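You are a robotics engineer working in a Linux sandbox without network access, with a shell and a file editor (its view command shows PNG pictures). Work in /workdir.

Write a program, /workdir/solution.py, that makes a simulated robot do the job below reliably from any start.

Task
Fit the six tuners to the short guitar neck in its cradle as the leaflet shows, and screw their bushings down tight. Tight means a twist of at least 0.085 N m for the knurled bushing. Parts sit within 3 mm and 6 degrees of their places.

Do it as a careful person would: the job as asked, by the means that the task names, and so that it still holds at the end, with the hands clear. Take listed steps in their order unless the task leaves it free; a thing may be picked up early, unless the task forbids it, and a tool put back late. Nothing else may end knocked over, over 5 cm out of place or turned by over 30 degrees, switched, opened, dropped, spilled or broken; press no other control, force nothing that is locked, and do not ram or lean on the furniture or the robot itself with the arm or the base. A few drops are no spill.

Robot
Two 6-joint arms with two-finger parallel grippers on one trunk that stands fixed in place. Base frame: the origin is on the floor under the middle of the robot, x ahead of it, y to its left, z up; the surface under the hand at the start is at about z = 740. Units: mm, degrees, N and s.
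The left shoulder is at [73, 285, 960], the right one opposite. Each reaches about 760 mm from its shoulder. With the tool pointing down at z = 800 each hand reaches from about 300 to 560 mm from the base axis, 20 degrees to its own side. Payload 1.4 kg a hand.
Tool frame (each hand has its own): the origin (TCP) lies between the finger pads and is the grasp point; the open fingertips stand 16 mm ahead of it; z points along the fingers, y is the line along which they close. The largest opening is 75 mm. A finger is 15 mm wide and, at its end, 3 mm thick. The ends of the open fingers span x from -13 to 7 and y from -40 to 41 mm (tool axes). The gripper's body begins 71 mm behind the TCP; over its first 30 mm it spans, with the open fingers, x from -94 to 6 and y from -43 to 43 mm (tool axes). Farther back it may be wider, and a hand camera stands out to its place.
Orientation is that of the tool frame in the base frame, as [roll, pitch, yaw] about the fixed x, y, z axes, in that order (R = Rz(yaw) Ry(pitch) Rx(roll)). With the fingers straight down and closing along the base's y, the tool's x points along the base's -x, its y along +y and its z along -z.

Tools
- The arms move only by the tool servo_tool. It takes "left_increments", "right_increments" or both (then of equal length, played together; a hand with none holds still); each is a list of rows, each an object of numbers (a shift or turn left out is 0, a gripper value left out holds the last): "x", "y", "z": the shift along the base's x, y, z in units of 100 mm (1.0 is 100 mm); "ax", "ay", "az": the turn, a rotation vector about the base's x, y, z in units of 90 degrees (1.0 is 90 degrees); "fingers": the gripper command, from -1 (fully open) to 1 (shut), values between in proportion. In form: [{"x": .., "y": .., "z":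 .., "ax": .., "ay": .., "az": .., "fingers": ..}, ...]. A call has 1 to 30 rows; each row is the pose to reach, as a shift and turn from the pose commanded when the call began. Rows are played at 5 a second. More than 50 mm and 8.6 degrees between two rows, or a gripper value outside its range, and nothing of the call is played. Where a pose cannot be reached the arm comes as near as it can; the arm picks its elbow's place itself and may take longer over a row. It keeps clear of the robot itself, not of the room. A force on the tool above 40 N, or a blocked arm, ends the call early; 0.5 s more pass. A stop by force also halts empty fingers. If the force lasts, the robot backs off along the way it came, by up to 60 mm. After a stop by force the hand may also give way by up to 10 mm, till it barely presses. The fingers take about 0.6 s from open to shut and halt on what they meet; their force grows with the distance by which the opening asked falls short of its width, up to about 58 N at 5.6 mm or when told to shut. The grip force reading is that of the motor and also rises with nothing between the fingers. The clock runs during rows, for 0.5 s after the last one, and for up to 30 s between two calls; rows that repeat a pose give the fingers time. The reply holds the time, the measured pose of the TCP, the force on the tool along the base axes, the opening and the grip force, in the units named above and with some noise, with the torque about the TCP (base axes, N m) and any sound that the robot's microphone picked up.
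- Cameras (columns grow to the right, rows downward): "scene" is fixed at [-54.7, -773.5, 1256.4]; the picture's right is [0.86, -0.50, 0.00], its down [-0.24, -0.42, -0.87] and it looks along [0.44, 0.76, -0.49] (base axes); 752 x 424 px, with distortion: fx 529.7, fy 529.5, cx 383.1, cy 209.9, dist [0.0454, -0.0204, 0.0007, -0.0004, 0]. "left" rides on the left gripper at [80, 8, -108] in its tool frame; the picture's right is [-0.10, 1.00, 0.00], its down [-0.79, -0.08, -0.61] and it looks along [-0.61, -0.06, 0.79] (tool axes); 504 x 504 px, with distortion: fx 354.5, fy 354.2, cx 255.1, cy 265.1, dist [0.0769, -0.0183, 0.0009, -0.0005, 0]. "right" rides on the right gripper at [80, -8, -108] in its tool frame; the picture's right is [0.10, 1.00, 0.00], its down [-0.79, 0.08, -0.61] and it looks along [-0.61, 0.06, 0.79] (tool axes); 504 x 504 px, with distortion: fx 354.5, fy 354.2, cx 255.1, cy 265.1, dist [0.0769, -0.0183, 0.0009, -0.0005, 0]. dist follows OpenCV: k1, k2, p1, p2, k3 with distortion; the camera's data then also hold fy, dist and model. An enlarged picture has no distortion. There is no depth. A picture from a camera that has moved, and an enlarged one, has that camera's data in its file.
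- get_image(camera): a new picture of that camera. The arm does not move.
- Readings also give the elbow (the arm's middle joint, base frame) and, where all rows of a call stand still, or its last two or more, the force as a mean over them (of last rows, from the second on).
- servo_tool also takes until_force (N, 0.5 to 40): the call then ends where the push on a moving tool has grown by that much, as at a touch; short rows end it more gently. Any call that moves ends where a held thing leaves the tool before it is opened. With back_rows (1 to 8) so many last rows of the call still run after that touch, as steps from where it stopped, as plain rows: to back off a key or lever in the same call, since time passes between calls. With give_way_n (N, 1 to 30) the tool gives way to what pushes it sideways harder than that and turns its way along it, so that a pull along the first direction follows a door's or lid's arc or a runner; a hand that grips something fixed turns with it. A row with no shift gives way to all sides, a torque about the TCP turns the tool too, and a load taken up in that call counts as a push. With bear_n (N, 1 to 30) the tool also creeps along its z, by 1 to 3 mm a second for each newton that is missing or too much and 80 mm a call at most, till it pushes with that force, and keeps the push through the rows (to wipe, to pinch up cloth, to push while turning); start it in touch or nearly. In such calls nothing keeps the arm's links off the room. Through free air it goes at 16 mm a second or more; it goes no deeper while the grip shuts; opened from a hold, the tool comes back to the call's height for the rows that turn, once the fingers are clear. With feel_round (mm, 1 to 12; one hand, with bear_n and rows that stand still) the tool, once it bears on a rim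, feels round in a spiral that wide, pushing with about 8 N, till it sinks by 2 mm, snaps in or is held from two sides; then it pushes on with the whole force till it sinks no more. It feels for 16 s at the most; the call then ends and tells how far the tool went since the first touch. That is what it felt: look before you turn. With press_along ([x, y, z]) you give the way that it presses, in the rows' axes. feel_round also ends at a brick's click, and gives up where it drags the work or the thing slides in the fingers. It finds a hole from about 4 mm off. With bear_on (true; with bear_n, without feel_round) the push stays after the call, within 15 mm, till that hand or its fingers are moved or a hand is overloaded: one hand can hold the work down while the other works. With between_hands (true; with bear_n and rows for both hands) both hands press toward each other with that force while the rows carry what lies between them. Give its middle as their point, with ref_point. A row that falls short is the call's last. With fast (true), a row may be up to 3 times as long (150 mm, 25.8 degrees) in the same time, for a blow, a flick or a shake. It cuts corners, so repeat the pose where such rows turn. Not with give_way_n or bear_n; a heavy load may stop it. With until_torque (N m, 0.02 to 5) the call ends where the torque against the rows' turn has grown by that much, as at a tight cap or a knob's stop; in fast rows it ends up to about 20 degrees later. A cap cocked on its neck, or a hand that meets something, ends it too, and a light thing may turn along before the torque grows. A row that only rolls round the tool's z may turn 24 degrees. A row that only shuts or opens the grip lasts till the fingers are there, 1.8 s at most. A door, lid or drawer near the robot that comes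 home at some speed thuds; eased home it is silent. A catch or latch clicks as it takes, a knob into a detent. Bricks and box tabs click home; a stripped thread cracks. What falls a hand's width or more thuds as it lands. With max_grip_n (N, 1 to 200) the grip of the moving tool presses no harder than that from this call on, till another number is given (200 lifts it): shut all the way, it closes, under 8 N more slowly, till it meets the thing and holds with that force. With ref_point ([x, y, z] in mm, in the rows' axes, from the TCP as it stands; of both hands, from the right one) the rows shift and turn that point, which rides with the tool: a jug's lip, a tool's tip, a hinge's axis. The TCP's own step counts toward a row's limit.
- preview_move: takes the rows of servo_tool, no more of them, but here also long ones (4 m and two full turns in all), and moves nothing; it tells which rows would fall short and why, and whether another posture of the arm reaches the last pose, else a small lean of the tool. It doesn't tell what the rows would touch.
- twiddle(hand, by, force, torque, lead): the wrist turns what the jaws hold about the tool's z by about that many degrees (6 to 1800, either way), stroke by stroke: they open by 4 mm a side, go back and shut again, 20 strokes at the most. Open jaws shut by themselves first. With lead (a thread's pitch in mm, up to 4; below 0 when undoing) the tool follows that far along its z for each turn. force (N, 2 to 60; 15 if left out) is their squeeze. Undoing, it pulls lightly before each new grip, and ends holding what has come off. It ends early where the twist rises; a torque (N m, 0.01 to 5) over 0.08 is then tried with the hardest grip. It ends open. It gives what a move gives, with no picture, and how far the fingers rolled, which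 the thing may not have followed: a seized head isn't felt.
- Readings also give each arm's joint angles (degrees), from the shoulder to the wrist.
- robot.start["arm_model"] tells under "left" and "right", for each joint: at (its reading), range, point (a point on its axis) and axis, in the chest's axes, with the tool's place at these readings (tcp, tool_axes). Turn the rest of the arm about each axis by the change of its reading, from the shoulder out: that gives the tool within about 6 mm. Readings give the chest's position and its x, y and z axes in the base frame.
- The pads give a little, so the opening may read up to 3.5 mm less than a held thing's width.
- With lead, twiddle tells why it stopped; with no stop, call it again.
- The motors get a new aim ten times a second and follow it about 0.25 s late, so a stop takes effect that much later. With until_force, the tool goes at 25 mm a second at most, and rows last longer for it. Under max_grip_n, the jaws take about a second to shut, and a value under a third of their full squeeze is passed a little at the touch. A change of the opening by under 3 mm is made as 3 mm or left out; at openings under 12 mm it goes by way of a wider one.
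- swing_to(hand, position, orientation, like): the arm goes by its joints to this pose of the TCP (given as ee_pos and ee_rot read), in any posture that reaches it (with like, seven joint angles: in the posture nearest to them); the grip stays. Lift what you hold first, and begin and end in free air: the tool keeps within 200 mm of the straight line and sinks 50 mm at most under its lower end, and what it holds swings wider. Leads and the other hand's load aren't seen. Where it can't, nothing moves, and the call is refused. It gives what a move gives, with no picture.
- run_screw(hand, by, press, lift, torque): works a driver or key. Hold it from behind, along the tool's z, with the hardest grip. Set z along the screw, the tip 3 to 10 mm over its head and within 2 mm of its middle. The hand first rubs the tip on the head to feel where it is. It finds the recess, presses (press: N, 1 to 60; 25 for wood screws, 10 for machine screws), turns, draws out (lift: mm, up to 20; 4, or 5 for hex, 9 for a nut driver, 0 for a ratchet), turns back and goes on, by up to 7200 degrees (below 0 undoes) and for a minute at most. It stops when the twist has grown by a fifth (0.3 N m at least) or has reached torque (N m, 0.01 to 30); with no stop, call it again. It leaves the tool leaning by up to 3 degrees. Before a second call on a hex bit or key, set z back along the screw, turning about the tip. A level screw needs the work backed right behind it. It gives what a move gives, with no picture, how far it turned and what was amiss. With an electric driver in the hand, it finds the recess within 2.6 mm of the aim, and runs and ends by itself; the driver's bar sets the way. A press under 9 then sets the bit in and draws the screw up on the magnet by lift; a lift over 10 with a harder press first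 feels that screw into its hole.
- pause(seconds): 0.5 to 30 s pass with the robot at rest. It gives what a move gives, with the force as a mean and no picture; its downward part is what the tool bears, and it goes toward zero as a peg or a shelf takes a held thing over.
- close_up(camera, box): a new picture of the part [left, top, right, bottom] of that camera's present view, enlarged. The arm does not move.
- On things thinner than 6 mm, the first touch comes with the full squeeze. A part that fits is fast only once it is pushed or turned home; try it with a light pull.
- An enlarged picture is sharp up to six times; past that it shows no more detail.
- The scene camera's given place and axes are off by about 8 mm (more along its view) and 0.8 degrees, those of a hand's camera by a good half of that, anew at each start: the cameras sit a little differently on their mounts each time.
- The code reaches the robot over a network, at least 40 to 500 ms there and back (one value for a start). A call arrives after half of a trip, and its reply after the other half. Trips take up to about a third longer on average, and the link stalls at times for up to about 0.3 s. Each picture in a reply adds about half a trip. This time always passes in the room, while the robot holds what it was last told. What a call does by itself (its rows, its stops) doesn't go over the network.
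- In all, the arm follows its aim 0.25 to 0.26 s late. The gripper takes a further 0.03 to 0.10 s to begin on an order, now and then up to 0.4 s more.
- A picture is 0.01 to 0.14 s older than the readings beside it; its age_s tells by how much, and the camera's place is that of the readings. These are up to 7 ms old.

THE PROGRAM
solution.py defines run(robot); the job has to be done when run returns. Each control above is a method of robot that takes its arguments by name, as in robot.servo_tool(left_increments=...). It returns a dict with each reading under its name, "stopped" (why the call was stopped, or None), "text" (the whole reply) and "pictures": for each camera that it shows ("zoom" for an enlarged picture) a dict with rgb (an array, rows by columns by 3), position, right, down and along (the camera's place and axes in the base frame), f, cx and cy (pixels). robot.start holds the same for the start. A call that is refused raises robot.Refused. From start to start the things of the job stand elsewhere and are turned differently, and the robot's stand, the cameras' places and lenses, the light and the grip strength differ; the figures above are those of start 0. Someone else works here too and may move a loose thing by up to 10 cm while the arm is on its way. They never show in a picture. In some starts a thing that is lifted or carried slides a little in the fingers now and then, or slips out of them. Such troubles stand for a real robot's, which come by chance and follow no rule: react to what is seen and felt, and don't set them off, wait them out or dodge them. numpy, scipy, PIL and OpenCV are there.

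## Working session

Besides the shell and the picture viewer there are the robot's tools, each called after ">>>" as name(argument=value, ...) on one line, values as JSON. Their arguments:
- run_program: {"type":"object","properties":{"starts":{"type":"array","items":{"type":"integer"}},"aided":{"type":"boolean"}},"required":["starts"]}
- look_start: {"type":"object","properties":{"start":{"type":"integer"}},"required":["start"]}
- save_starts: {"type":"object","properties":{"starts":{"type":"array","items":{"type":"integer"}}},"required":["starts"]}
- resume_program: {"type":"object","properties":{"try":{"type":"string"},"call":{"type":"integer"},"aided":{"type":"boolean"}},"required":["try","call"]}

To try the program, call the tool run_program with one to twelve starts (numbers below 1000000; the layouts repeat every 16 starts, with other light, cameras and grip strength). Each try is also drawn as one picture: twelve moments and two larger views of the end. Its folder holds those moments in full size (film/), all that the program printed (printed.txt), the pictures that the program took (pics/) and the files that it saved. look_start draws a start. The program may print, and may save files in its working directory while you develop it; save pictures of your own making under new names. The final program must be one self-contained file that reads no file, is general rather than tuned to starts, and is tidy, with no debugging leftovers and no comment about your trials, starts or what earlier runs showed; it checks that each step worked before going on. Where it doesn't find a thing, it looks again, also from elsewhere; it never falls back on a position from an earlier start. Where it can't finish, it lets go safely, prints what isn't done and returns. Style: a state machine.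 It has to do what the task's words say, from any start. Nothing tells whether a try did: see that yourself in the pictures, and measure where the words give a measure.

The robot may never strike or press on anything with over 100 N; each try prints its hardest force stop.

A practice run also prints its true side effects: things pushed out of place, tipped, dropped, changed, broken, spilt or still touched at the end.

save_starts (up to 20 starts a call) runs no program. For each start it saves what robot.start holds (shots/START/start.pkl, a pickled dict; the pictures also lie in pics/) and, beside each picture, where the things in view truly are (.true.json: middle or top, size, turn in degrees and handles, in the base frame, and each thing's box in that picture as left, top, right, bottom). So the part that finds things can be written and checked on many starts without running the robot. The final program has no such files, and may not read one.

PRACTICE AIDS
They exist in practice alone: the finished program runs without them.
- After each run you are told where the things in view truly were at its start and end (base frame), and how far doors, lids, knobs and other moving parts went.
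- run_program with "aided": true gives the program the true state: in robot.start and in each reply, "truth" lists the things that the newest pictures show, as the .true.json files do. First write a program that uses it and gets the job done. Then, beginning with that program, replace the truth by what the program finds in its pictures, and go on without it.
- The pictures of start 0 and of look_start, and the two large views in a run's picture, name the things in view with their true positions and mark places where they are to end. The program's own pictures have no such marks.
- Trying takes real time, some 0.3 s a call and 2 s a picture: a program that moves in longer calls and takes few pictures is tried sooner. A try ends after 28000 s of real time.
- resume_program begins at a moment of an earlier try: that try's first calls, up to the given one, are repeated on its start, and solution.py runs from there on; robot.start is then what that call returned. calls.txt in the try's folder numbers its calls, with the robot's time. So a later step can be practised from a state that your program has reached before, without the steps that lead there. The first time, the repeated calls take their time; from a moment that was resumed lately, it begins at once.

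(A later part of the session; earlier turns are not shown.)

```bash
cd /workdir; cat src/4_models* src/4b_kinds* src/5_motion*
```

```text
# ---------------------------------------------------------------- the hand and the things of the job

TIP = 14.2


def finger_parts(width):
    """The tips, roots and feet of both fingers, as solids with eight corners."""
    sections = [np.c_[box(low, high), np.full(4, z)] + [0, width / 2, 0] for low, high, z in (
        ((-6.8, 0), (5.2, 2.8), TIP), ((-32.6, 1), (5.1, 7.9), -13), ((-72, 5.3), (4.5, 24.1), -50),
        ((-94, 4), (5, 30), -52), ((-94, 4), (5, 30), -64))]
    return [np.vstack(sections[k:k + 2]) * [1, side, 1] for k in (0, 1, 3) for side in (-1, 1)]


PALM = box((-94, -45, -110), (6, 45, -60))
WRIST = box((-76, -32, -200), (-12, 32, -110))
CAMERA = apply(pose([89, 0, -120], about(Y, -38)), box((-10, -21, -10), (10, 21, 10)))
CAMERA_ROD = box((-12, -13, -124), (80, 13, -109))


@lru_cache(maxsize=None)
def gripper(width):
    return Shape(list(zip(finger_parts(width) + [PALM], [-BRIGHT] * 4 + [None] * 3)))


def skin(corners, spacing):
    """Points all over a solid with eight corners."""
    points = corners.reshape(2, 2, 2, 3)
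    for _ in range(3):
        count = int(length(points[1] - points[0]).max() / spacing) + 2
        points = np.moveaxis(np.linspace(points[0], points[1], count), 0, 2)
    outer = np.ones(points.shape[:3], bool)
    outer[1:-1, 1:-1, 1:-1] = False
    return points[outer]


@lru_cache(maxsize=None)
def hand_skin(*widths):
    """Points on the hand, with its fingers at each of the given openings; their very tips may brush what lies under them."""
    fingers = [skin(part, spacing) for width in widths for part, spacing in zip(finger_parts(width), (4, 4, 9, 9, 13, 13))]
    points = np.vstack(fingers + [skin(part, 13) for part in (PALM, CAMERA, CAMERA_ROD)] + [skin(WRIST, 32)])
    return np.minimum(points, [np.inf, np.inf, TIP - 1])


# A tuner: origin under its post, x toward its button.
BUTTON = np.array([31.5, 0, 6.8])
POST_TOP = 40.2
POST = Shape([(lathe((2.95, 28), (2.95, 39), (2.1, POST_TOP)), ANY)], spacing=0.7)
TUNER = Shape([
    (slab(rounded((-8.8, -8.8), (12.8, 8.8), 3.5), (0.7, 0), (0, 0.7), (0, 11.7), (0.7, 12.4)), ANY),
    (lathe((4.7, 12.4), (4.7, 17.9), (2.95, 19.4)), ANY),
    (lathe((2.95, 19.4), (2.95, 39), (2.1, POST_TOP)), ANY),
    (lathe((2, 12.8), (2, 25), sides=12)[:, [2, 0, 1]] + [0, 0, BUTTON[2]], ANY),
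    (slab([(x, side * y) for x, y in ((23.9, 4), (27.3, 7.6), (32, 9.35), (37.2, 8), (38.7, 3.9)) for side in (-1, 1)],
          (0.8, 4.4), (0, 5.6), (0, 8), (0.8, 9.2)), BLUE)], matte=False)

# A bushing: origin at the foot of its stem.
STEM, BUSHING_TOP = 5.0, 12.0
HEAD = np.array([0, 0, 8.5])
END_OVER_END = pose(2 * HEAD, about(X, 180))
MOUTHS = rim(BUSHING_TOP * Z, 3.2, 1, ANY) + rim(0 * Z, 3.2, -1, ANY)
BUSHING = Shape([(lathe((7, STEM), (6.8, BUSHING_TOP)), ANY), (lathe((4.1, 0), (4.1, STEM)), ANY)], 0.7, MOUTHS, matte=False)
BORE = Shape([(solid, None) for solid in BUSHING.solids], marks=MOUTHS)

# The cradle: origin on top of its block, y toward the saddle. The posts stand at PLACES.
PLACES = [np.array([x, y, 0.0]) for x in (24, -24) for y in (42, 0, -42)]
POCKET_DEPTH = 6.0
BLOCK_TOP = TABLE + 30.6
BLOCK_SOLIDS = [box((-14.43, -61.8, -18.2), (14.43, 61.8, 0)), box((-40.85, -61.8, -18.2), (40.85, 61.8, -POCKET_DEPTH))]
BLOCK_SOLIDS += [box((-40.85, a, -18.2), (40.85, b, 0))
                 for a, b in ((-61.8, -51.55), (-32.45, -9.55), (9.55, 32.45), (51.55, 61.8))]
BLOCK_SOLIDS += [box((side * 37.5, -61.8, -18.2), (side * 40.85, 61.8, -3.95)) for side in (-1, 1)]
CRADLE = Shape([(solid, COLD) for solid in BLOCK_SOLIDS]
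               + [(box((-45, -69, -30.6), (45, 521, -18.2)), None), (box((-45, 465, -18.2), (45, 521, 20)), None)], 2.5)

# The neck: origin on top of its headstock between the middle holes, y toward the heel.
HEAD_THICKNESS = 13.1
NECK_MIDDLE = 217.0
NECK_SEAT = pose([0, 0, 19.1])
HEAD_OUTLINE = [(12, -80.6), (32, -73.6), (37.4, -64), (37.4, 55.5), (34, 65.5), (25, 73.5), (-25, 73.5),
                (-34, 65.5), (-37.4, 55.5), (-37.4, -56), (-35, -66), (-14, -77.4)]
FRETBOARD = [(-21.5, 83), (21.5, 83), (27, 515), (-27, 515)]
NECK = Shape([(slab(HEAD_OUTLINE, (0, 0), (0, -HEAD_THICKNESS)), WARM),
              (box((-22, 60, -HEAD_THICKNESS), (22, 83, 0)), None), (box((-22, 81, 0), (22, 85.5, 13.3)), None),
              (slab(FRETBOARD, (15, -HEAD_THICKNESS), (2, -2), (0, 5)), None),
              (slab(FRETBOARD, (0, 5), (0, 11)), -BLUE)],
             3, [mark for place in PLACES for mark in rim(place, 5.1, 1, BRIGHT)])

FRETS = Shape([(box((-18, y - 1, 11), (18, y + 1, 12)), BRIGHT) for y in 689.3 - 600 / 2 ** (np.arange(1, 21) / 12)], 4)
POST_OUT = POST_TOP - POCKET_DEPTH - NECK_SEAT[2, 3]


@lru_cache(maxsize=None)
def mounted(height):
    """A bushing on its post, with its head at a height over the headstock: origin in the mouth of the hole."""
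    solids = [solid + (height - STEM) * Z for solid in BUSHING.solids]
    post = lathe((2.95, 0), (2.95, POST_OUT - 1.2), (2.1, POST_OUT))
    return Shape([(solid, ANY) for solid in (*solids, post)], 0.7, rim(solids[0][-1] * Z, 3.2, 1, ANY), matte=False)


# The room that the hand takes which carries the neck.
NECK_HAND = Shape([(lathe((200, 0), (200, 500)) + NECK_MIDDLE * Y, None)])

# The board on which the parts came: origin on its top, the pegs toward y.
BOARD_THICKNESS = 9.0
PEGS = Shape([(lathe((2.5, 0), (2.5, 8), sides=12) + [x, 36, 0], ANY) for x in range(-100, 101, 40)])
BOARD = Shape([(box((-125, -60, -BOARD_THICKNESS), (125, 60, 0)), WARM)] + [(peg, None) for peg in PEGS.solids], 4)

# The leaflet on its stand: origin at the middle of its front foot, x toward its back.
LEAFLET = Shape([(slab([(0, 0), (193, 0), (96, 265)], (0, -210), (0, 210))[:, [0, 2, 1]], BRIGHT)], 6, berth=8)

# The robot's own trunk.
TRUNK = Shape([(box((-90, -437, 811), (161, 437, 853)), None)]
              + [(lathe((60, 811), (60, 1100), sides=8) + base * [1, 1, 0], None) for base in ARM_BASE.values()])


# Room to keep out of: all that is not surveyed yet, and other people's work to both sides of the cradle.
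UNSEEN = Shape([(box((100, -800, 0), (950, 800, 800)), None), (box((560, -800, 0), (950, 800, 1010)), None)])
UNSURVEYED = Shape([(box((-300, -900, -50), (700, 900, 30)), None), (box((220, -900, -50), (700, 900, 240)), None)])
NEIGHBOURS = Shape([(box(low, high), None) for low, high in (
    ((-180, -900, -50), (700, -425, -12)), ((-180, -900, -50), (700, -500, 30)),
    ((220, -900, -50), (700, -510, 240)), ((-180, 640, -50), (700, 900, 30)))])
WORK_AREA = np.array([(-178, -470), (450, 600)])


def disc(radius):
    return cv2.getStructuringElement(cv2.MORPH_ELLIPSE, (2 * radius + 1, 2 * radius + 1))


class Relief:
    """How high things stand over each square millimetre of the table."""

    CORNER, SIZE = np.array([-120, -800]), np.array([1100, 1600])

    def __init__(self, things):
        height = np.full(self.SIZE, TABLE, np.float32)
        for thing in things:
            berth = thing.shape.berth
            for corners, planes in zip(thing.shape.solids, thing.shape.planes):
                cells = self.cells(apply(thing.pose, corners))
                low, high = np.clip([cells.min(0) - berth, cells.max(0) + berth + 1], 0, self.SIZE)
                a, b, c, d = (planes @ inv(thing.pose)).T[..., None, None]
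                x, y = np.ogrid[low[0]:high[0], low[1]:high[1]]
                z = -(a * (x + self.CORNER[0]) + b * (y + self.CORNER[1]) + d - berth) / np.where(np.abs(c) < 1e-5, 1e-5, c)
                upper = c[:, 0, 0] > -1e-5
                top = np.where(z[upper].min(0) >= z[~upper].max(0), z[upper].min(0), TABLE)
                height[x, y] = np.maximum(height[x, y], top)
        self.maps = {0: height}

    def widened(self, margin):
        if margin not in self.maps:
            self.maps[margin] = cv2.dilate(self.maps[0], disc(margin) if margin < 10 else np.ones((2 * margin + 1,) * 2))
        return self.maps[margin]

    def cells(self, points):
        return np.clip(np.rint(points[..., :2] - self.CORNER), 0, self.SIZE - 1).astype(int)

    def under(self, points, margin=0):
        cells = self.cells(points)
        return self.widened(margin)[cells[..., 0], cells[..., 1]]

    def hides(self, point, eyes, margin):
        """For each eye, whether something stands between it and a point."""
        sight = point + unit(eyes - point)[:, None] * np.arange(15, 200, 5)[:, None]
        ground = self.under(sight, margin)
        low = (sight[..., 2] < ground) & (ground > self.under(point, margin) + 5)
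        return low.any(1) | TRUNK.hides(eyes, point, margin)

    def room(self, poses, points, margin=0):
        """For each pose, how far the points that ride with it stay above everything."""
        rooms = [np.zeros(0)]
        for first in range(0, len(poses), 200):
            placed = apply(poses[first:first + 200], points)
            rooms.append((placed[..., 2] - self.under(placed, margin)).min(-1))
        return np.concatenate(rooms)




# A family of grasps: tool poses in the part's frame, by direction and by seat, and their costs; the poses with the
# shallowest seats; the leans with which the part can be fitted; the width that the jaws read on it
# and the opening with which they come and go.
Grip = namedtuple("Grip", "tools costs shallow fitting width opening")

# A kind of part: the point by which it is spotted, the edge support that proves it, the ways in which it may lie,
# its grips, the turns (with costs) that leave it much the same to the fingers, and (rest, tilt, cost) for laying it down.
Kind = namedtuple("Kind", "name shape anchor proof rests grips likenesses laydowns")


def grip(centre, width, opening, yaws, leans, seats, rolls=(0,), fitting=()):
    """Grasps round a centre; a seat is how far the fingertips reach past it, how far they lie aside of it, and a cost."""
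    yaw, lean, roll = combinations(yaws, leans, rolls)
    depth, aside, cost = np.transpose(seats)
    tools = pose(centre, hand(yaw, lean, roll))[:, None] @ pose(np.c_[aside, 0 * aside, depth - TIP])
    return Grip(tools, np.abs(roll)[:, None] / 5 + cost, tools[:, depth == depth.min()], fitting, width, opening)


def head_grip():
    """Grasps on a bushing's head; they cost the more, the nearer its flank comes to the edges of the pads."""
    seats = [(depth, aside, abs(aside) / 5) for depth in (0.5, 2, 3.5, 5.5) for aside in (0, 2.5, -2.5)]
    grasps = grip(HEAD, 13, 25, (0,), range(-180, 180, 5), seats, fitting=range(-25, 11))
    x, _, z = np.moveaxis(apply(inv(grasps.tools), HEAD + np.outer((0, 3, -3), Z)), -1, 0)
    bite = np.min([TIP - z, 5.2 - x, 6.8 + x], axis=0)
    insecurity = np.where(bite.max(-1) < 1.5, np.inf, 24 / (bite[..., 0] + bite.max(-1) + 1) - 2)
    return grasps._replace(costs=grasps.costs + insecurity)


def rests(*tips, yaws=range(0, 360, 10)):
    return np.vstack([about(Z, yaws) @ turn(tip) for tip in tips])


TUNERS = Kind(
    "tuner", TUNER, BUTTON, 0.58, [rests(0 * X), rests(90 * X, -90 * X), rests(-90 * Y, 135 * Y)],
    [grip((2, 0, 9), 17, 28, (0, 180), range(-180, 180, 5), [(2, 0, 0), (0.5, 0, 0.75)], fitting=range(-25, 26)),
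     grip((0, 0, 28), 5, 18, range(0, 360, 30), range(-90, 91, 5), [(4, 0, 1.5), (2.5, 0, 2.5)])],
    (np.eye(3)[None], np.zeros(1)),
    [(0 * X, 0 * X, 0), (0 * X, 20 * Y, 4), (0 * X, 40 * Y, 8), (0 * X, 20 * X, 6), (0 * X, -20 * X, 6),
     (90 * X, 0 * X, 2), (-90 * X, 0 * X, 2)])

SPINS = range(0, 360, 15)
ASKEW = np.array([0, 10, -10, 20, -20, 35, -35, 50, -50, 70, -70, 90, -90])
BUSHINGS = Kind(
    "bushing", BUSHING, HEAD, 0.75, [rests(0 * X, 180 * X, yaws=[0]), rests(90 * X, 59 * X, yaws=SPINS)], [head_grip()],
    (rests(*np.outer(ASKEW, X), yaws=SPINS), np.interp(abs(ASKEW), (0, 20, 35, 50, 90), (0, 7, 34, 36, 30)).repeat(len(SPINS))),
    [(rest * Y, tip * Y, cost) for rest, tip, cost in (
        (0, 0, 0), (0, 8, 2), (0, -8, 2), (0, 16, 6), (0, -16, 6), (90, 0, 0), (90, 15, 1), (-90, 0, 0), (-90, -15, 1),
        (180, 0, 0))])

NECK_GRIP = grip((0, NECK_MIDDLE + 10, -3), 47, 66, (-90, 90), (-10, 0, 10),
                 [(depth, aside, (5 - depth) / 2 + abs(aside) / 6) for depth in (5, 0, -4) for aside in (0, -25, 25)],
                 range(-35, 36, 5))
# ---------------------------------------------------------------- moving and looking

ROW = np.array([47.0, 8.3])
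CLUTTER = TABLE + 45
SIGHT = unit(np.array([0, -0.3, 1]))
WRIST_BALL = 44 * unit(grid(1, 1, (X, Y, Z)))


def strides(steps):
    """The sizes of shifts and turns."""
    return np.stack([length(steps[..., :3]), length(steps[..., 3:])], -1)


def between(side, waypoints, stride):
    """Joint angles from the first waypoint through the others, in steps no longer than the stride.

    The steps get shorter as the elbow straightens, where the arm is slow to settle and feels its own friction most."""
    path = []
    for a, b in zip(waypoints, waypoints[1:]):
        fine = np.linspace(a, b, 17)
        tools = forward(side, fine)
        effort = np.c_[strides(gap(tools[:-1], tools[1:])) / stride, np.abs(np.diff(700 / np.maximum(fine[:, 2], 15)))]
        done = np.r_[0, np.cumsum(effort.max(1) + 1e-9)]
        shares = np.interp(np.linspace(0, done[-1], int(done[-1]) + 2)[1:], done, np.linspace(0, 1, 17))
        path.extend(a + np.outer(shares, b - a))


class Arm(ArmModel):
    """An arm's controls, in terms of where its tool really is."""

    def __init__(self, side, robot):
        super().__init__(side, robot.start)
        self.robot = robot
        self.lens = robot.start["pictures"][side]
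        self.aim, self.lag = self.q.copy(), FRICTION_LAG.copy()
        self.goal = self.tool()
        self.load = np.zeros((0, 3))

    def call(self, control, **arguments):
        reply = getattr(self.robot, control)(**arguments)
        self.note(reply)
        return reply

    def play(self, aims, opening=None, **options):
        """Sends joint aims as rows; tells whether the arm got through them without reaching a torque asked for."""
        aims = np.clip(aims, JOINT_LOW - [0, 0, 2, 0, 0, 0] + 0.3, JOINT_HIGH - 0.3)
        aims = between(self.side, [self.aim, *aims], ROW * (2.9 if options.get("fast") else 1))
        for first in range(0, len(aims), 30):
            chunk = aims[first:first + 30]
            steps = gap(forward(self.side, self.aim), forward(self.side, chunk)) / np.repeat([100, 90], 3)
            fingers = {} if opening is None else {"fingers": 1 - 2 * opening / OPEN}
            rows = [dict(zip(("x", "y", "z", "ax", "ay", "az"), step), **fingers) for step in steps.tolist()]
            reply = self.call("servo_tool", **{self.side + "_increments": rows}, **options)
            if reply["stopped"] or "out of reach" in reply["text"]:
                self.aim, self.goal = self.q.copy(), self.tool()
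                if "until_torque" in options and reply["stopped"]:
                    return False
                raise Trouble(f"the {self.side} arm was stopped: {reply['stopped'] or 'out of reach'}")
            self.aim = chunk[-1]
        return True

    def follow(self, path, hold=1, free=True, **options):
        """Runs through joint angles, leading each joint by what its friction holds it back."""
        heading, aims = np.zeros(6), []
        for a, b in zip([self.q, *path], path):
            heading = np.clip(heading + (b - a) / 0.4, -1, 1)
            aims.append(b + (self.lag + BACKLASH) * heading)
        if not self.play(aims + aims[-1:] * hold, **options):
            return False
        self.goal = self.tool_at(path[-1])
        if free:
            surprise = np.clip(self.aim - self.q - self.lag * heading, -1.5, 1.5)
            self.lag = np.clip(self.lag + 0.1 * surprise * heading, 0.5 * FRICTION_LAG, 2 * FRICTION_LAG)
            self.aim = self.aim - 0.3 * surprise
        return True

    def straight(self, start, end, stride):
        step = gap(start, end)
        count = int((strides(step) / (stride, 5)).max()) + 1
        poses = nudged(start, np.outer(np.arange(1, count + 1) / count, step))
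        path = self.joints(poses)
        if self.margin(poses).min() < -4 or length(gap(self.tool_at(path), poses)[:, :3]).max() > 5:
            raise Trouble(f"a place is out of the {self.side} arm's reach")
        return path

    def line(self, T, stride=20, **options):
        self.follow(self.straight(self.tool_at(self.q), T, stride), **options)

    def creep(self, T, gain=0.6, stride=3, hold=1, **options):
        """Goes on from the last goal to T, making up for a share of what that goal was missed by."""
        lead = self.aim - self.joints(nudged(self.goal, gain * gap(self.goal, self.tool())))
        aims = list(self.straight(self.goal, T, stride) + lead)
        self.goal = T
        self.play(aims + aims[-1:] * hold, **options)

    def grip(self, opening, **options):
        self.play([self.aim] * 2, opening, **options)

    def body(self, *openings):
        return np.vstack([hand_skin(*[round(width) for width in openings or [self.width]]), self.load])

    def room(self, relief, tools, body, margin):
        """For each tool pose, how far hand and wrist stay above everything."""
        origins, axes, _ = chain(self.side, inverse(self.side, tools))
        joints = np.stack([origins[:, 3], origins[:, 4], origins[:, 4] - 65 * axes[:, 4]], 1)[:, :, None] + WRIST_BALL
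        wrist = (joints[..., 2] - relief.under(joints, margin)).min((1, 2))
        apart = length(tools[:, :2, 3] - ARM_BASE[self.side][:2] * [1, -1]) - 240
        return np.min([relief.room(tools, body, margin), wrist, apart, self.leeway(tools, body) - margin], axis=0)

    def leeway(self, tools, body):
        """How far the hand stays from the trunk, really and by the readings that the robot's own guard goes by."""
        leeway, near = np.full(len(tools), np.inf), tools[:, 0, 3] < 360
        if near.any():
            points = apply(np.stack([tools[near], forward(self.side, self.joints(tools[near]))]), body)
            depth, close = np.full(points.shape[:-1], -60.0), points[..., 0] < 220
            depth[close] = TRUNK.depth(points[close])
            leeway[near] = -depth.max((0, 2)) - 4
        return leeway

    def roomy(self, relief, tools, body):
        """For each tool pose, whether the arm may pass through it at speed, when it strays from its path."""
        return np.minimum(self.room(relief, tools, body[::5], 25), apply(tools, body[::5])[..., 2].min(1) - CLUTTER) > 15

    def exits(self, tool, relief, body):
        """Ways from a tool pose to where it is roomy, as joint angles: straight, but for joints at their limits."""
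        start, outward = self.joints(tool), (tool[:3, 3] - ARM_BASE[self.side]) * [1, 1, 0]
        limits = np.minimum(JOINT_LOW + 2, start), np.maximum(JOINT_HIGH - 2, start)
        rise, share = combinations([0, 20, 45, 80, 120, 170, 230], [0, 0.15, 0.4, 1])
        for shift in np.outer(rise, Z) + np.outer(share, unit(outward) * (350 - length(outward))):
            steps = np.linspace(0, 1, int(np.ceil(length(shift) / 25)) + 1)
            way = np.clip(self.joints(shifted(tool, np.outer(steps, shift))), *limits)
            if self.roomy(relief, self.tool_at(way[-1:]), body)[0] and np.abs(np.diff(way, axis=0)).max(initial=0) < 15:
                room = self.room(relief, self.tool_at(way), body[::2], 5)
                if room.min() >= min(room[0], 10):
                    yield way

    def travel(self, T, relief, opening=None):
        """Goes to T: slowly out of close quarters and into them, and quickly in between."""
        openings = self.width, opening or self.width
        exits = [list(self.exits(end, relief, self.body(width))) for end, width in zip((self.tool_at(self.q), T), openings)]
        for out, back in sorted(product(*exits), key=lambda ways: len(ways[0]) + len(ways[1])):
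            corners = out[-1], back[-1]
            if self.roomy(relief, self.tool_at(between(self.side, corners, (20, 6))), self.body(*openings)).all():
                if len(out) > 1:
                    self.follow(out[1:], hold=0)
                path = [*between(self.side, corners, (60, 13)), back[-1], *back[::-1]]
                self.follow(path, 5 if path[-1][2] < 45 else 1 + (len(back) > 1), opening=opening, fast=True)
                return
        raise Trouble(f"there is no clear way for the {self.side} arm")

    def take_charge(self):
        """Makes the commanded pose a known one."""
        T = forward(self.side, self.q)
        self.call("swing_to", hand=self.side, position=T[:3, 3].tolist(),
                  orientation=Rotation.from_matrix(T[:3, :3]).as_euler("xyz", degrees=True).tolist())
        self.aim = inverse(self.side, T)

    def eyes(self, tools):
        return apply(tools, self.mount()[:3, 3])

    def viewpoints(self, point, rotations, distances):
        """Tool poses from which the camera sees a point just clear of the fingertips."""
        spots = apply(self.mount(), np.outer(distances, SIGHT))
        return pose(point - np.einsum("nij,nj->ni", rotations, spots), rotations)

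    def vantage(self, point, distance, relief, unlike=()):
        """The cost and tool pose of the best view of a point, from other directions than the given eyes."""
        yaw, lean, stretch = combinations(range(-180, 180, 15), range(-30, 46, 15), (0.8, 1, 1.25, 1.55))
        tools = self.viewpoints(point, hand(yaw, lean), distance * stretch)
        eyes = self.eyes(tools)
        cost = ((angle(eyes - point, Z) - 15) / 20) ** 2 + 12 * np.log(stretch) ** 2 + self.journey(tools)
        for eye in unlike:
            cost += np.maximum(45 - angle(eyes - point, eye - point), 0) / 5
        cost[(self.margin(tools) < 3) | relief.hides(point, eyes, 10)] = np.inf
        best = np.argsort(cost)[:150]
        cost = np.where(self.room(relief, tools[best], self.body(OPEN), 10) > 15, cost[best], np.inf)
        return cost.min(), tools[best[cost.argmin()]]

    def journey(self, tools):
        """Roughly how long it takes to get to each tool pose, in units of two seconds."""
        q = self.joints(tools)
        straightening = np.abs(70 / np.maximum(q[..., 2], 15) - 70 / self.q[2])
        return np.maximum(np.abs((q - self.q) / [90, 90, 90, 120, 120, 160]).max(-1), straightening)

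    def look(self, point=None, size=None):
        """A picture of everything in view, or an enlarged one of the given size round a point."""
        side = self.lens["rgb"].shape[1]
        middle, half = np.full(2, side / 2), side / 2
        if point is not None:
            c = apply(inv(self.tool() @ self.mount()), point)
            flat = c[:2] / c[2]
            half = np.clip(self.lens["f"] * size / c[2] / 2, side / 12, side / 2)
            middle = self.lens["f"] * flat * (1 + self.lens["dist"][0] * flat @ flat) + [self.lens["cx"], self.lens["cy"]]
        corner, width = np.clip(np.rint(middle - half), 0, side - round(2 * half)), round(2 * half)
        reply = self.robot.close_up(camera=self.side, box=[int(v) for v in (*corner, *(corner + width))])
        picture = reply["pictures"]["zoom"]
        self.note_pose(camera_pose(picture) @ inv(self.given_mount))
        return View(picture, self)


# ---------------------------------------------------------------- calibration

Sighting = namedtuple("Sighting", "arm q slack seen weight of_cradle")


def sighting(view, found, of_cradle):
    """Where a view shows the cradle or the hand's own fingers, as seen from its camera."""
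    floor = np.repeat([0.25, 0.06] if of_cradle else [0.1, 0.1], 3)
    spread = inv(found.certainty + 1e-4 * np.eye(6)) + np.diag(floor ** 2)
    return Sighting(view.arm, view.q, view.slack, inv(view.camera) @ found.pose, np.linalg.cholesky(inv(spread)).T, of_cradle)


def calibrate(sightings, cradle):
    """Sets the arms' errors and the cradle's place so that the sightings agree; gives each one's misfit."""
    arms = list(dict.fromkeys(s.arm for s in sightings))
    groups = [[np.array(column) for column in list(zip(*[s for s in sightings if s.arm is arm]))[1:]] for arm in arms]
    start = cradle.pose

    def misfits(x):
        cradle.pose, misses = nudged(start, np.r_[x[:2], 0, 0, 0, x[2]]), []
        for arm, errors, (q, slack, seen, weight, of_cradle) in zip(arms, x[3:].reshape(len(arms), -1), groups):
            arm.errors = errors * ERROR_SPREAD
            tools = arm.tool_at(q, slack)
            miss = gap(tools @ arm.mount() @ seen, np.where(of_cradle[:, None, None], cradle.pose, tools))
            misses.append(np.einsum("nij,nj->ni", weight, miss))
        at_home = [gap(arm.tool_at(HOME), forward(arm.side, HOME)) * [0.5, 0.5, 0.2, 0, 0, 0] for arm in arms]
        return np.vstack(misses + at_home)

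    x = np.concatenate([np.zeros(3), *[arm.errors / ERROR_SPREAD for arm in arms]])
    prior = np.diag(np.arange(len(x)) >= 3)
    for tolerance in (1e3, 8, 4):
        miss = misfits(x)
        slopes = np.array([(misfits(x + step) - miss).ravel() / 1e-3 for step in 1e-3 * np.eye(len(x))])
        trusted = slopes * np.repeat(1 / (1 + (length(miss) / tolerance) ** 2), 6)
        x = x - np.linalg.solve(trusted @ slopes.T + prior, trusted @ miss.ravel() + prior @ x)
    return length(misfits(x))[:len(sightings)]


def calibration_tour(arm, point, relief, count):
    """Tool poses that look at a point with joint angles as unlike as can be, the plainest one first."""
    yaw, lean, roll, distance = combinations(range(-150, 151, 15), (-25, -10, 5, 20, 35), (-25, 0, 25), (170, 220, 300))
    tools = arm.viewpoints(point, hand(yaw, lean, roll), distance)
    eyes = arm.eyes(tools)
    slant = angle(eyes - point, Z)
    tools = tools[(arm.margin(tools) > 10) & (arm.joints(tools)[:, 2] > 48) & (slant > 15) & (slant < 55) & (eyes[:, 0] > 150)]
    tools = tools[arm.room(relief, tools, arm.body(OPEN), 10) > 25]
    q = arm.joints(tools)
    traits = q / [15, 15, 20, 25, 20, 60]
    tour = [np.argmin(np.abs(q[:, 4:]).sum(1) + length(tools[:, :3, 3] - point - 200 * Z))]
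    while len(tour) < count:
        tour.append(length(traits[:, None] - traits[tour]).min(1).argmax())
    for k in range(1, count):
        tour[k:] = sorted(tour[k:], key=lambda i: length(traits[i] - traits[tour[k - 1]]))
    return tools[tour]
```

```bash
cd /workdir; cat src/6_finding* src/7_scene*
```

```text
# ---------------------------------------------------------------- finding things

CELL = 4
CHART = np.stack(np.meshgrid(np.arange(100, 900, CELL), np.arange(-700, 700, CELL), indexing="ij"), -1)


def warmth(view):
    """How much warmer than grey each pixel is, with the camera's own colour cast taken out."""
    tint = [np.log((rgb[..., 0] + 8.0) / (rgb[..., 2] + 8.0)) for rgb in (view.rgb, view.arm.lens["rgb"])]
    return tint[0] - np.percentile(tint[1], 40)


def blue(view):
    return warmth(view) < -0.22


def wooden(view):
    return warmth(view) > 0.25


def rosewood(view):
    red, green, blue_ = np.moveaxis(np.log(cv2.blur(view.rgb, (3, 3)) + 8.0), -1, 0)
    return red + blue_ - 2 * green > 0.1


def pale(view):
    return (view.image[..., 2] > 1.1 * np.median(np.r_[0, view.image[..., 2][view.open()]])) & (warmth(view) < 0.35)


def chart(views, z, feature):
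    """A level plane from above: 1 where the views show the feature, -1 where they don't, 0 where unseen."""
    total, count = np.zeros((2, *CHART.shape[:2]), np.float32)
    for view in views:
        pixels = view.project(np.dstack([CHART, np.full(CHART.shape[:2], z)])).astype(np.float32)
        layers = np.dstack([np.ones(view.rgb.shape[:2]), feature(view)]) * view.open()[..., None]
        seen, found = np.moveaxis(cv2.remap(np.float32(layers), pixels, None, cv2.INTER_LINEAR), -1, 0)
        total, count = total + 2 * found - seen, count + seen
    return total / np.maximum(count, 1)


def match(views, z, patches, yaws=range(0, 360, 3)):
    """The level pose at which patches, given as (feature, weight, low corner, high corner), suit the views best."""
    reach = int(max(length(box(low, high)).max() for _, _, low, high in patches) / CELL) + 1
    charts = {feature: chart(views, z, feature) for feature, *_ in patches}
    best = (-np.inf, None)
    for yaw in yaws:
        score = 0
        for feature, plane in charts.items():
            kernel = np.zeros((2 * reach + 1, 2 * reach + 1), np.float32)
            for _, weight, low, high in [patch for patch in patches if patch[0] is feature]:
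                corners = box(low, high)[[0, 1, 3, 2]] @ about(Z, yaw)[:2, :2].T / CELL + reach
                cv2.fillConvexPoly(kernel, np.int32(16 * corners[:, ::-1]), weight, shift=4)
            score = score + cv2.filter2D(plane, -1, kernel, borderType=cv2.BORDER_CONSTANT)
        if score.max() > best[0]:
            best = score.max(), pose([*CHART.reshape(-1, 2)[score.argmax()], z], about(Z, yaw))
    return best[1]


CRADLE_PATCHES = [(blue, -1, (-56, -76), (56, 76)), (blue, 2, (-41, -62), (41, 62))]


def find_cradle(view, spread):
    """Finds the cradle by its block; it reaches from there toward the robot's left."""
    rough = match([view], BLOCK_TOP - 4, CRADLE_PATCHES, range(-90, 90, 3))
    rough = search(CRADLE, spin(raised(rough, 4), range(-6, 7, 2)), [view], grid(12, 1.5), 1.5)[0]
    return fit(CRADLE, rough, [view], spread, (6, 4, 3, 2, 1.5, 1, 1, 0.5, 0.5))


NECK_PATCHES = [(rosewood, -0.5, (-45, 0), (45, 530)), (rosewood, 1, (-22, 84), (22, 512)),
                (wooden, -1, (-50, -92), (50, 60)), (wooden, 1, (-36, -76), (36, 70))]
BOARD_PATCHES = [(wooden, -1, (-145, -80), (145, 80)), (wooden, 1, (-125, -60), (125, 60))]
LEAFLET_PATCHES = [(pale, -1, (-30, -240), (20, 240)), (pale, 1, (0, -210), (30, 210))]
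LEVEL = (10, 10, 0.2, 0.05, 0.05, 3)


def find_large(shape, patches, z, views):
    """Finds the neck, the board or the leaflet."""
    rough = search(shape, spin(match(views, z, patches), np.arange(-2, 2.1, 0.5)), views, grid(10, 2), 2.5)[0]
    return fit(shape, rough, views, LEVEL, (6, 4, 4, 3, 3, 2))


def spots(view, least):
    """Pixels at which something small differs from all that lies round it, the palest first."""
    scale = max(view.scale(view.at_height(view.centre, TABLE)), 0.7)
    image = cv2.resize(view.image, None, fx=1 / scale, fy=1 / scale, interpolation=cv2.INTER_AREA)
    free = cv2.resize(np.float32(view.open(1.5)), image.shape[1::-1])
    rows, columns = free.shape
    padded = np.pad(image, ((21, 21), (21, 21), (0, 0)), constant_values=99)
    ring = [padded[i:i + rows, j:j + columns] for i, j in np.int32(lathe((20, 0), sides=32)[:, :2] + 21.5)]
    novelty = np.partition([length(image - other) for other in ring], 1, axis=0)[1]
    strength = cv2.GaussianBlur(np.minimum(novelty, 3) * free, (0, 0), 4)
    peaks = np.argwhere((strength > least) & (strength == cv2.dilate(strength, np.ones((13, 13)))))
    peaks = sorted(peaks, key=lambda peak: -(strength * image[..., 2])[tuple(peak)])
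    return [(peak[::-1] + 0.5) * scale - 0.5 for peak in peaks]


TILTS = np.array([about(about(Z, yaw) @ X, lean) for lean in (11, 22) for yaw in range(0, 360, 30)])


def anchored(kind, points, rotations):
    return pose(points, rotations) @ pose(-kind.anchor)


def resting(kind, rotations, level):
    """Heights of the anchor, where the part lies on a level with the given rotations."""
    return level + ((kind.anchor - kind.shape.corners) @ rotations[:, 2].T).max(0)


def best_fit(shape, poses, view, reach, spread=(4, 4, 4, 5, 5, 5), tries=3):
    """The best fit that starts from one of the poses, shifted across the view."""
    starts = search(shape, poses, [view], grid(reach, 1, view.camera[:3, :2].T), 0.9)[:tries]
    return max([fit(shape, T, [view], spread, (2, 1.5, 1, 0.7, 0.5)) for T in starts], key=lambda found: found.support)


def crispness(T, view):
    """How crisp a ring the view shows where a bushing at pose T has the mouth of its bore; not a number if that is hidden."""
    index, pixels, normal, _ = view.edges(BORE, T)
    if len(index) < 8:
        return np.nan
    scale = view.scale(T[:3, 3])
    ring, across = pixels[:, None] + scale * grid(0.5, 0.1, np.eye(2)), max(0.2 * scale, 1) * normal[:, None]
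    return np.log(length(view.sample(ring + across) - view.sample(ring - across)) + 0.1).mean(0).max()


def upended(kind, T, view):
    """Whether a bushing that seems to have pose T is the other way up: seen end on, its outline doesn't tell."""
    end_on = abs(unit(view.eye - T[:3, 3]) @ T[:3, 2]) > 0.6
    return kind is BUSHINGS and end_on and crispness(T @ END_OVER_END, view) > crispness(T, view) + 0.35


def identify(kind, view, pixel, level):
    """The pose in which a part of this kind best explains the spot at a pixel."""

    def lying(rotations):
        points = np.array([view.at_height(pixel, z) for z in resting(kind, rotations, level)])
        return best_fit(kind.shape, anchored(kind, points, rotations), view, 7)

    fits = []
    for rotations in kind.rests:
        fits.append(lying(rotations))
        T = fits[0].pose
        if len(fits) == 1 and 0.3 < fits[0].support < kind.proof + 0.1:
            fits.append(best_fit(kind.shape, anchored(kind, apply(T, kind.anchor), TILTS @ T[:3, :3]), view, 4))
        if fits[-1].support > kind.proof + 0.1:
            break
    found = max(fits, key=lambda found: found.support)
    return lying((found.pose @ END_OVER_END)[None, :3, :3]) if upended(kind, found.pose, view) else found


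def sight_cradle(arm, cradle, first):
    """What a new picture of the block tells for calibration."""
    if first:
        view = arm.look()
        found = find_cradle(view, (15, 15, 15, 6, 6, 6))
    else:
        view = arm.look(cradle.position, 190)
        rough = search(CRADLE, [cradle.pose], [view], grid(21, 1.5), 1.5)[0]
        found = fit(CRADLE, rough, [view], (10, 10, 10, 4, 4, 4), (4, 3, 2, 1, 1, 0.5, 0.5))
    return [sighting(view, found, True)] if found.support > 0.4 else []


def sight_fingers(arm):
    view = arm.look(arm.tool()[:3, 3], max(arm.width + 40, 70))
    view.screens, shape = [], gripper(arm.width)
    rough = search(shape, [view.tool], [view], grid(9, 0.75, view.camera[:3, :2].T), 0.75)[0]
    found = fit(shape, rough, [view], (6, 6, 6, 1, 1, 1), (3, 2, 1, 1, 0.5, 0.5))
    return [sighting(view, found, False)] if found.support > 0.3 else []
# ---------------------------------------------------------------- what is where

ON_TABLE = (3, 3, 0.3, 0.05, 0.05, 0.3)


def flat_on(T, z):
    return pose([*T[:2, 3], z], about(Z, bearing(T[:3, 0])))


class Part(Thing):
    """A tuner or a bushing; place is its index in PLACES once it is fitted."""

    def __init__(self, kind, T):
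        super().__init__(kind.shape, T)
        self.kind, self.place, self.mishaps = kind, None, 0
        self.turned, self.tight = 0, False

    @property
    def anchor(self):
        return apply(self.pose, self.kind.anchor)

    @property
    def middle(self):
        return apply(self.pose, (self.shape.corners.min(0) + self.shape.corners.max(0)) / 2)


class Scene:
    """What the cameras have shown so far."""

    def __init__(self):
        self.trunk, self.bounds = Thing(TRUNK, np.eye(4)), Thing(UNSEEN, np.eye(4))
        self.cradle = self.neck = self.board = self.leaflet = None
        self.parts, self.dismissed = [], []
        self.seen = np.zeros(CHART.shape[:2], bool)

    def things(self, *but):
        known = [self.trunk, self.cradle, self.neck, self.board, self.leaflet, *self.parts]
        return [thing for thing in known if thing is not None and thing not in but]

    def forget(self, thing):
        self.parts = [part for part in self.parts if part is not thing]
        if thing is self.neck:
            self.neck = None

    def relief(self, *but):
        return Relief([self.bounds, *self.things(self.trunk, *but)])

    def loose(self, kind=None):
        return [part for part in self.parts if part.place is None and kind in (None, part.kind)]

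    def fitted(self, kind):
        return {part.place: part for part in self.parts if part.place is not None and part.kind is kind}

    def strays(self):
        """The loose parts that lie on the block or on the headstock over it."""
        return [part for part in self.loose() if part.middle[2] > BLOCK_TOP and length(part.middle - self.cradle.position) < 90]

    def missing(self, kind):
        return len(PLACES) - len(self.loose(kind)) - len(self.fitted(kind))

    def pocket(self, place):
        """The pose of a tuner in its pocket."""
        return self.cradle.pose @ pose(PLACES[place] - POCKET_DEPTH * Z, about(Z, bearing(PLACES[place] * X)))

    def place_at(self, point):
        """The place that lies nearest to a point."""
        return int(length(apply(self.cradle.pose, PLACES) - point).argmin())

    def neck_error(self):
        """The shift and turn by which the neck lies off its seat."""
        return gap(NECK_SEAT, inv(self.cradle.pose) @ self.neck.pose)

    def onto(self, view, *subjects):
        """The view of the subjects, past everything else."""
        return view.past(self.things(self.board, *subjects))

    def level(self, view, pixel):
        """The height of what a part lies on that shows at a pixel."""
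        levels = np.arange(BLOCK_TOP + 40, TABLE - 0.1, -0.2)
        points = view.at_height(np.tile(pixel, (len(levels), 1)), levels[:, None] + 7)
        ground = Relief(self.things(self.trunk, self.leaflet, *self.parts)).under(points[:, None] + grid(4, 4)).min(1)
        return levels[np.argmax(ground >= levels - 0.1)]

    def track(self, thing, view, spread, reach=0, least=0.35):
        """Follows a thing to where the view shows it; tells whether it does."""
        view = self.onto(view, thing)
        found = (best_fit(thing.shape, [thing.pose], view, reach, spread) if reach
                 else fit(thing.shape, thing.pose, [view], spread, (4, 3, 2, 1, 0.7, 0.5)))
        if found.support > least:
            thing.pose = found.pose
        return found.support > least

    def in_sight(self, thing, view):
        """How many of a thing's edge samples lie in plain view."""
        return len(self.onto(view, thing).edges(thing.shape, thing.pose)[0])

    def examine(self, arm, point, level):
        """Enlarges a spot, and notes the part that it turns out to be."""
        view = self.onto(arm.look(point, 100))
        for kind in (BUSHINGS, TUNERS):
            found = identify(kind, view, view.project(point), level)
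            hidden = view.shows(apply(found.pose, kind.shape.corners)).mean() < 0.6
            if found.support > kind.proof + 0.22 * hidden:
                part, place = Part(kind, found.pose), self.place_at(found.pose[:3, 3])
                if kind is BUSHINGS and self.on_post(part, place):
                    part.place = place
                self.parts = [other for other in self.parts if length(other.anchor - part.anchor) > 11] + [part]
                return
        self.dismissed.append(point)

    def take_stock(self, arm, keen=False):
        """Brings the loose parts up to date with what the arm's camera shows; if keen, also on cradle and neck."""
        view = arm.look()
        for part in self.loose():
            if self.onto(view, part).shows(part.middle + grid(14, 7), 0).mean() > 0.9 or self.in_sight(part, view) > 100:
                if not self.track(part, view, (4, 4, 2, 0.3, 0.3, 2), 13, part.kind.proof - 0.15):
                    self.forget(part)
        for pixel in spots(self.onto(view, self.cradle, self.neck) if keen else self.onto(view), 1.3 if keen else 1.5):
            level = self.level(view, pixel)
            point = view.at_height(pixel, level + 7)
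            doubts = sum(length(point - other) < 9 for other in self.dismissed)
            plain = self.onto(view, self.cradle, self.neck).shows(point + grid(4, 4), 2).all()
            near = length(point - view.eye) < 450 and angle(view.eye - point, Z) < 62
            if plain and near and doubts < 2 and self.within(point):
                self.examine(arm, point, level)
        shown = chart([view.past(self.things(self.board, *self.parts))], TABLE + 7, lambda _: np.ones(view.size)) > 0.9
        near = length(CHART - view.eye[:2]) < 1.1 * (view.eye[2] - TABLE)
        self.seen |= near & (cv2.erode(np.uint8(shown), disc(2)) > 0)
        return view

    def within(self, points):
        local = (points[..., :2] - self.cradle.position[:2]) @ self.cradle.pose[:2, :2]
        return ((local > WORK_AREA[0]) & (local < WORK_AREA[1])).all(-1)

    def unseen(self, focus):
        """The middle of the patch that is most worth looking at near a focus, or None if all is seen."""
        ground = (self.relief().under(CHART, 10) < TABLE + 20) & (CHART[..., 0] > 150)
        share = cv2.GaussianBlur(np.float32(ground & self.within(CHART) & ~self.seen), (0, 0), 40 / CELL)
        worth = np.where((share > 0.2) & ground & ~self.seen, share * np.exp(-length(CHART - focus[:2]) / 130), 0)
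        if worth.max() > 0:
            point = CHART.reshape(-1, 2)[worth.argmax()]
            self.seen |= length(CHART - point) < 40
            return np.r_[point, TABLE]

    def sight(self, part, arm):
        """Measures a loose part from close by; tells whether it is there."""
        view = self.onto(arm.look(part.middle, 1.2 * np.ptp(part.shape.corners, axis=0).max() + 30), part)
        pixel = view.project(part.anchor)
        found = best_fit(part.shape, [part.pose], view, 5)
        mistaken = upended(part.kind, found.pose, view)
        if mistaken or found.support < part.kind.proof + 0.1:
            anew = identify(part.kind, view, pixel, self.level(view, pixel))
            found = anew if mistaken or anew.support > max(found.support, part.kind.proof) else found
        if found.support > part.kind.proof - 0.1:
            part.pose = found.pose
        return found.support > part.kind.proof - 0.1

    # ---- the large things

    def find_large_things(self, views):
        views = [view.past([self.trunk, self.cradle]) for view in views]
        if self.neck is None:
            fits = [find_large(NECK, NECK_PATCHES, z, views) for z in (TABLE + HEAD_THICKNESS, BLOCK_TOP + NECK_SEAT[2, 3])]
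            found = max(fits, key=lambda found: found.support)
            askew = fit(NECK, found.pose, views, (9, 9, 9, 2, 5, 2), (9, 6, 4, 3, 2))
            found = askew if askew.support > found.support + 0.12 else found
            self.neck = Thing(NECK, found.pose) if found.support > 0.45 else None
        if self.board is None:
            found = find_large(BOARD, BOARD_PATCHES, TABLE + BOARD_THICKNESS, views)
            T = max(spin(found.pose, (0, 180)), key=lambda T: support(PEGS, T, views, grid(2, 0.5), 0.7).max())
            self.board = Thing(BOARD, T) if found.support > 0.45 else None
        if self.leaflet is None:
            found = find_large(LEAFLET, LEAFLET_PATCHES, TABLE, views)
            if found.support > 0.4:
                self.leaflet, self.bounds = Thing(LEAFLET, found.pose), Thing(NEIGHBOURS, self.cradle.pose)

    def track_large_things(self, view):
        """Follows the board and the loose neck; tells whether they are still there, and forgets them if not."""
        if self.board and self.in_sight(self.board, view) > 40 and not self.track(self.board, view, ON_TABLE, least=0.3):
            self.board = None
            return False
        if not self.neck_over_block() and self.in_sight(self.neck, view) > 40 and not self.track(self.neck, view, ON_TABLE):
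            self.neck = None
        return self.neck is not None

    def track_fretboard(self, view):
        """Follows the lying neck by its sides; tells whether these and its frets are about where they were."""
        if not self.track(self.neck, view, (6, 2, 1, 0.1, 0.3, 0.5)):
            return False
        along = [self.neck.pose[:3, 1]]
        shifts = grid(112, 8, along)
        scores = np.array([support(FRETS, T, [view], grid(4, 0.5, along), 0.6).max() for T in shifted(self.neck.pose, shifts)])
        return scores[length(shifts) < 36].max() > scores.max() - 0.2

    def track_neck(self, view):
        """Follows the neck while it is carried, and may have turned in the fingers."""
        if self.track(self.neck, view, (4, 4, 4, 1.5, 3, 1.5), least=0.6):
            return True
        middle = pose([0, NECK_MIDDLE, 0])
        tips = pose(rotation=turn(grid((8, 10), (2, 5), (X, Y))))
        view = self.onto(view, self.neck)
        rough = search(NECK, self.neck.pose @ middle @ tips @ inv(middle), [view], grid(16, 2), 2)[:3]
        found = max([fit(NECK, T, [view], (6, 6, 6, 2, 4, 2), (5, 4, 3, 2, 1, 0.7, 0.5)) for T in rough],
                    key=lambda found: found.support)
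        if found.support > 0.45:
            self.neck.pose = found.pose
        return found.support > 0.45

    def local(self, thing, view):
        """The move that takes the cradle or the neck from where it is noted to where this view shows it."""
        views = [self.onto(view, thing)]
        starts = thing.pose, search(thing.shape, [thing.pose], views, grid(6, 1), 0.7)[0]
        found = max([fit(thing.shape, T, views, (3, 3, 1, 0.3, 0.3, 0.5), (2, 1, 0.7, 0.5), thing.pose) for T in starts],
                    key=lambda found: found.support)
        if found.support < 0.2:
            raise Trouble("the cradle or the neck is not where it was")
        return found.pose @ inv(thing.pose)

    def neck_over_block(self):
        return self.neck is not None and length(self.neck_error()[:2]) < 70

    def neck_is_seated(self):
        """Whether the neck lies level, at the height at which it rests on the tuners and in the saddle."""
        _, _, height, pitch, roll, _ = np.abs(self.neck_error())
        return height < 2 and pitch < 0.6 and roll < 1.8

    def track_cradle(self, view):
        """Follows the cradle, or the neck where that lies on it; tells whether the view shows it."""
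        if self.neck.position[2] > BLOCK_TOP:
            if not self.track_neck(view):
                return False
            if self.fitted(BUSHINGS) or self.neck_is_seated():
                self.neck.pose = flat_on(self.neck.pose, BLOCK_TOP + NECK_SEAT[2, 3])
                self.track(self.neck, view, ON_TABLE)
            T = self.neck.pose @ inv(NECK_SEAT) if self.neck_is_seated() else self.cradle.pose
        else:
            view, spread = self.onto(view, self.cradle), (10, 10, 1, 0.3, 0.3, 3)
            fits = fit(CRADLE, self.cradle.pose, [view], spread, (3, 2, 1, 0.7, 0.5)), find_cradle(view, spread)
            found = max(fits, key=lambda found: found.support)
            if found.support < 0.33:
                return False
            T = found.pose
        if (strides(gap(self.cradle.pose, T)) > (2.5, 1)).any():
            self.cradle.pose = flat_on(T, BLOCK_TOP)
        return True

    # ---- fitted parts

    def goal(self, kind, place):
        """The pose at which a held part is let go into its place."""
        return raised(self.pocket(place), 4) if kind is TUNERS else self.neck.pose @ pose(PLACES[place] + 7 * Z)

    def on_post(self, bushing, place):
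        return tilt(bushing.pose) < 15 and length(apply(self.cradle.pose @ NECK_SEAT, PLACES[place]) - bushing.position) < 7

    def post_top(self, place, view):
        tuner = self.fitted(TUNERS)[place]
        move = self.local(self.neck, view)
        T = move @ self.neck.pose @ pose(PLACES[place] - (NECK_SEAT[2, 3] + POCKET_DEPTH) * Z)
        found = fit(POST, T, [self.onto(view, tuner)], (0.5, 0.5, 0.05, 0.01, 0.01, 0.01), (1, 0.7, 0.5, 0.4))
        return apply(found.pose if found.support > 0.4 else T, POST_TOP * Z)

    def check_tuner(self, part, view):
        """Tells whether a tuner sits in its pocket; if not, it counts as loose or as lost."""
        ground, tolerance = (self.neck, 3) if self.neck_over_block() else (self.cradle, 1.8)
        move, pocket = self.local(ground, view), self.pocket(part.place)
        part.pose = move @ pocket
        seen = self.track(part, view, (2, 2, 1, 3, 3, 3), 3, 0.4)
        error = gap(move @ pocket, part.pose)
        part.pose = inv(move) @ part.pose
        if seen and length(error[:3]) < tolerance and length(error[3:]) < 6.5:
            return True
        part.place = None
        if not seen:
            self.forget(part)
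        return False

    def check_bushing(self, part, view):
        """How high a bushing's head stands over the headstock; None if it isn't on its post, and then it counts as lost."""
        hole, fits = self.neck.pose @ pose(PLACES[part.place]), {}
        views = [self.onto(view, part, self.fitted(TUNERS).get(part.place))]
        for height in (1, 3, 5, 7):
            rough = search(mounted(height), [hole], views, grid(4, 0.5))[0]
            fits[height] = fit(mounted(height), rough, views, (2, 2, 0.2, 1, 1, 0.01), (0.7, 0.5, 0.4))
        height = max(fits, key=lambda height: fits[height].support)
        if fits[height].support < 0.68:
            self.forget(part)
            return None
        part.pose = raised(fits[height].pose, height - STEM)
        return height
```

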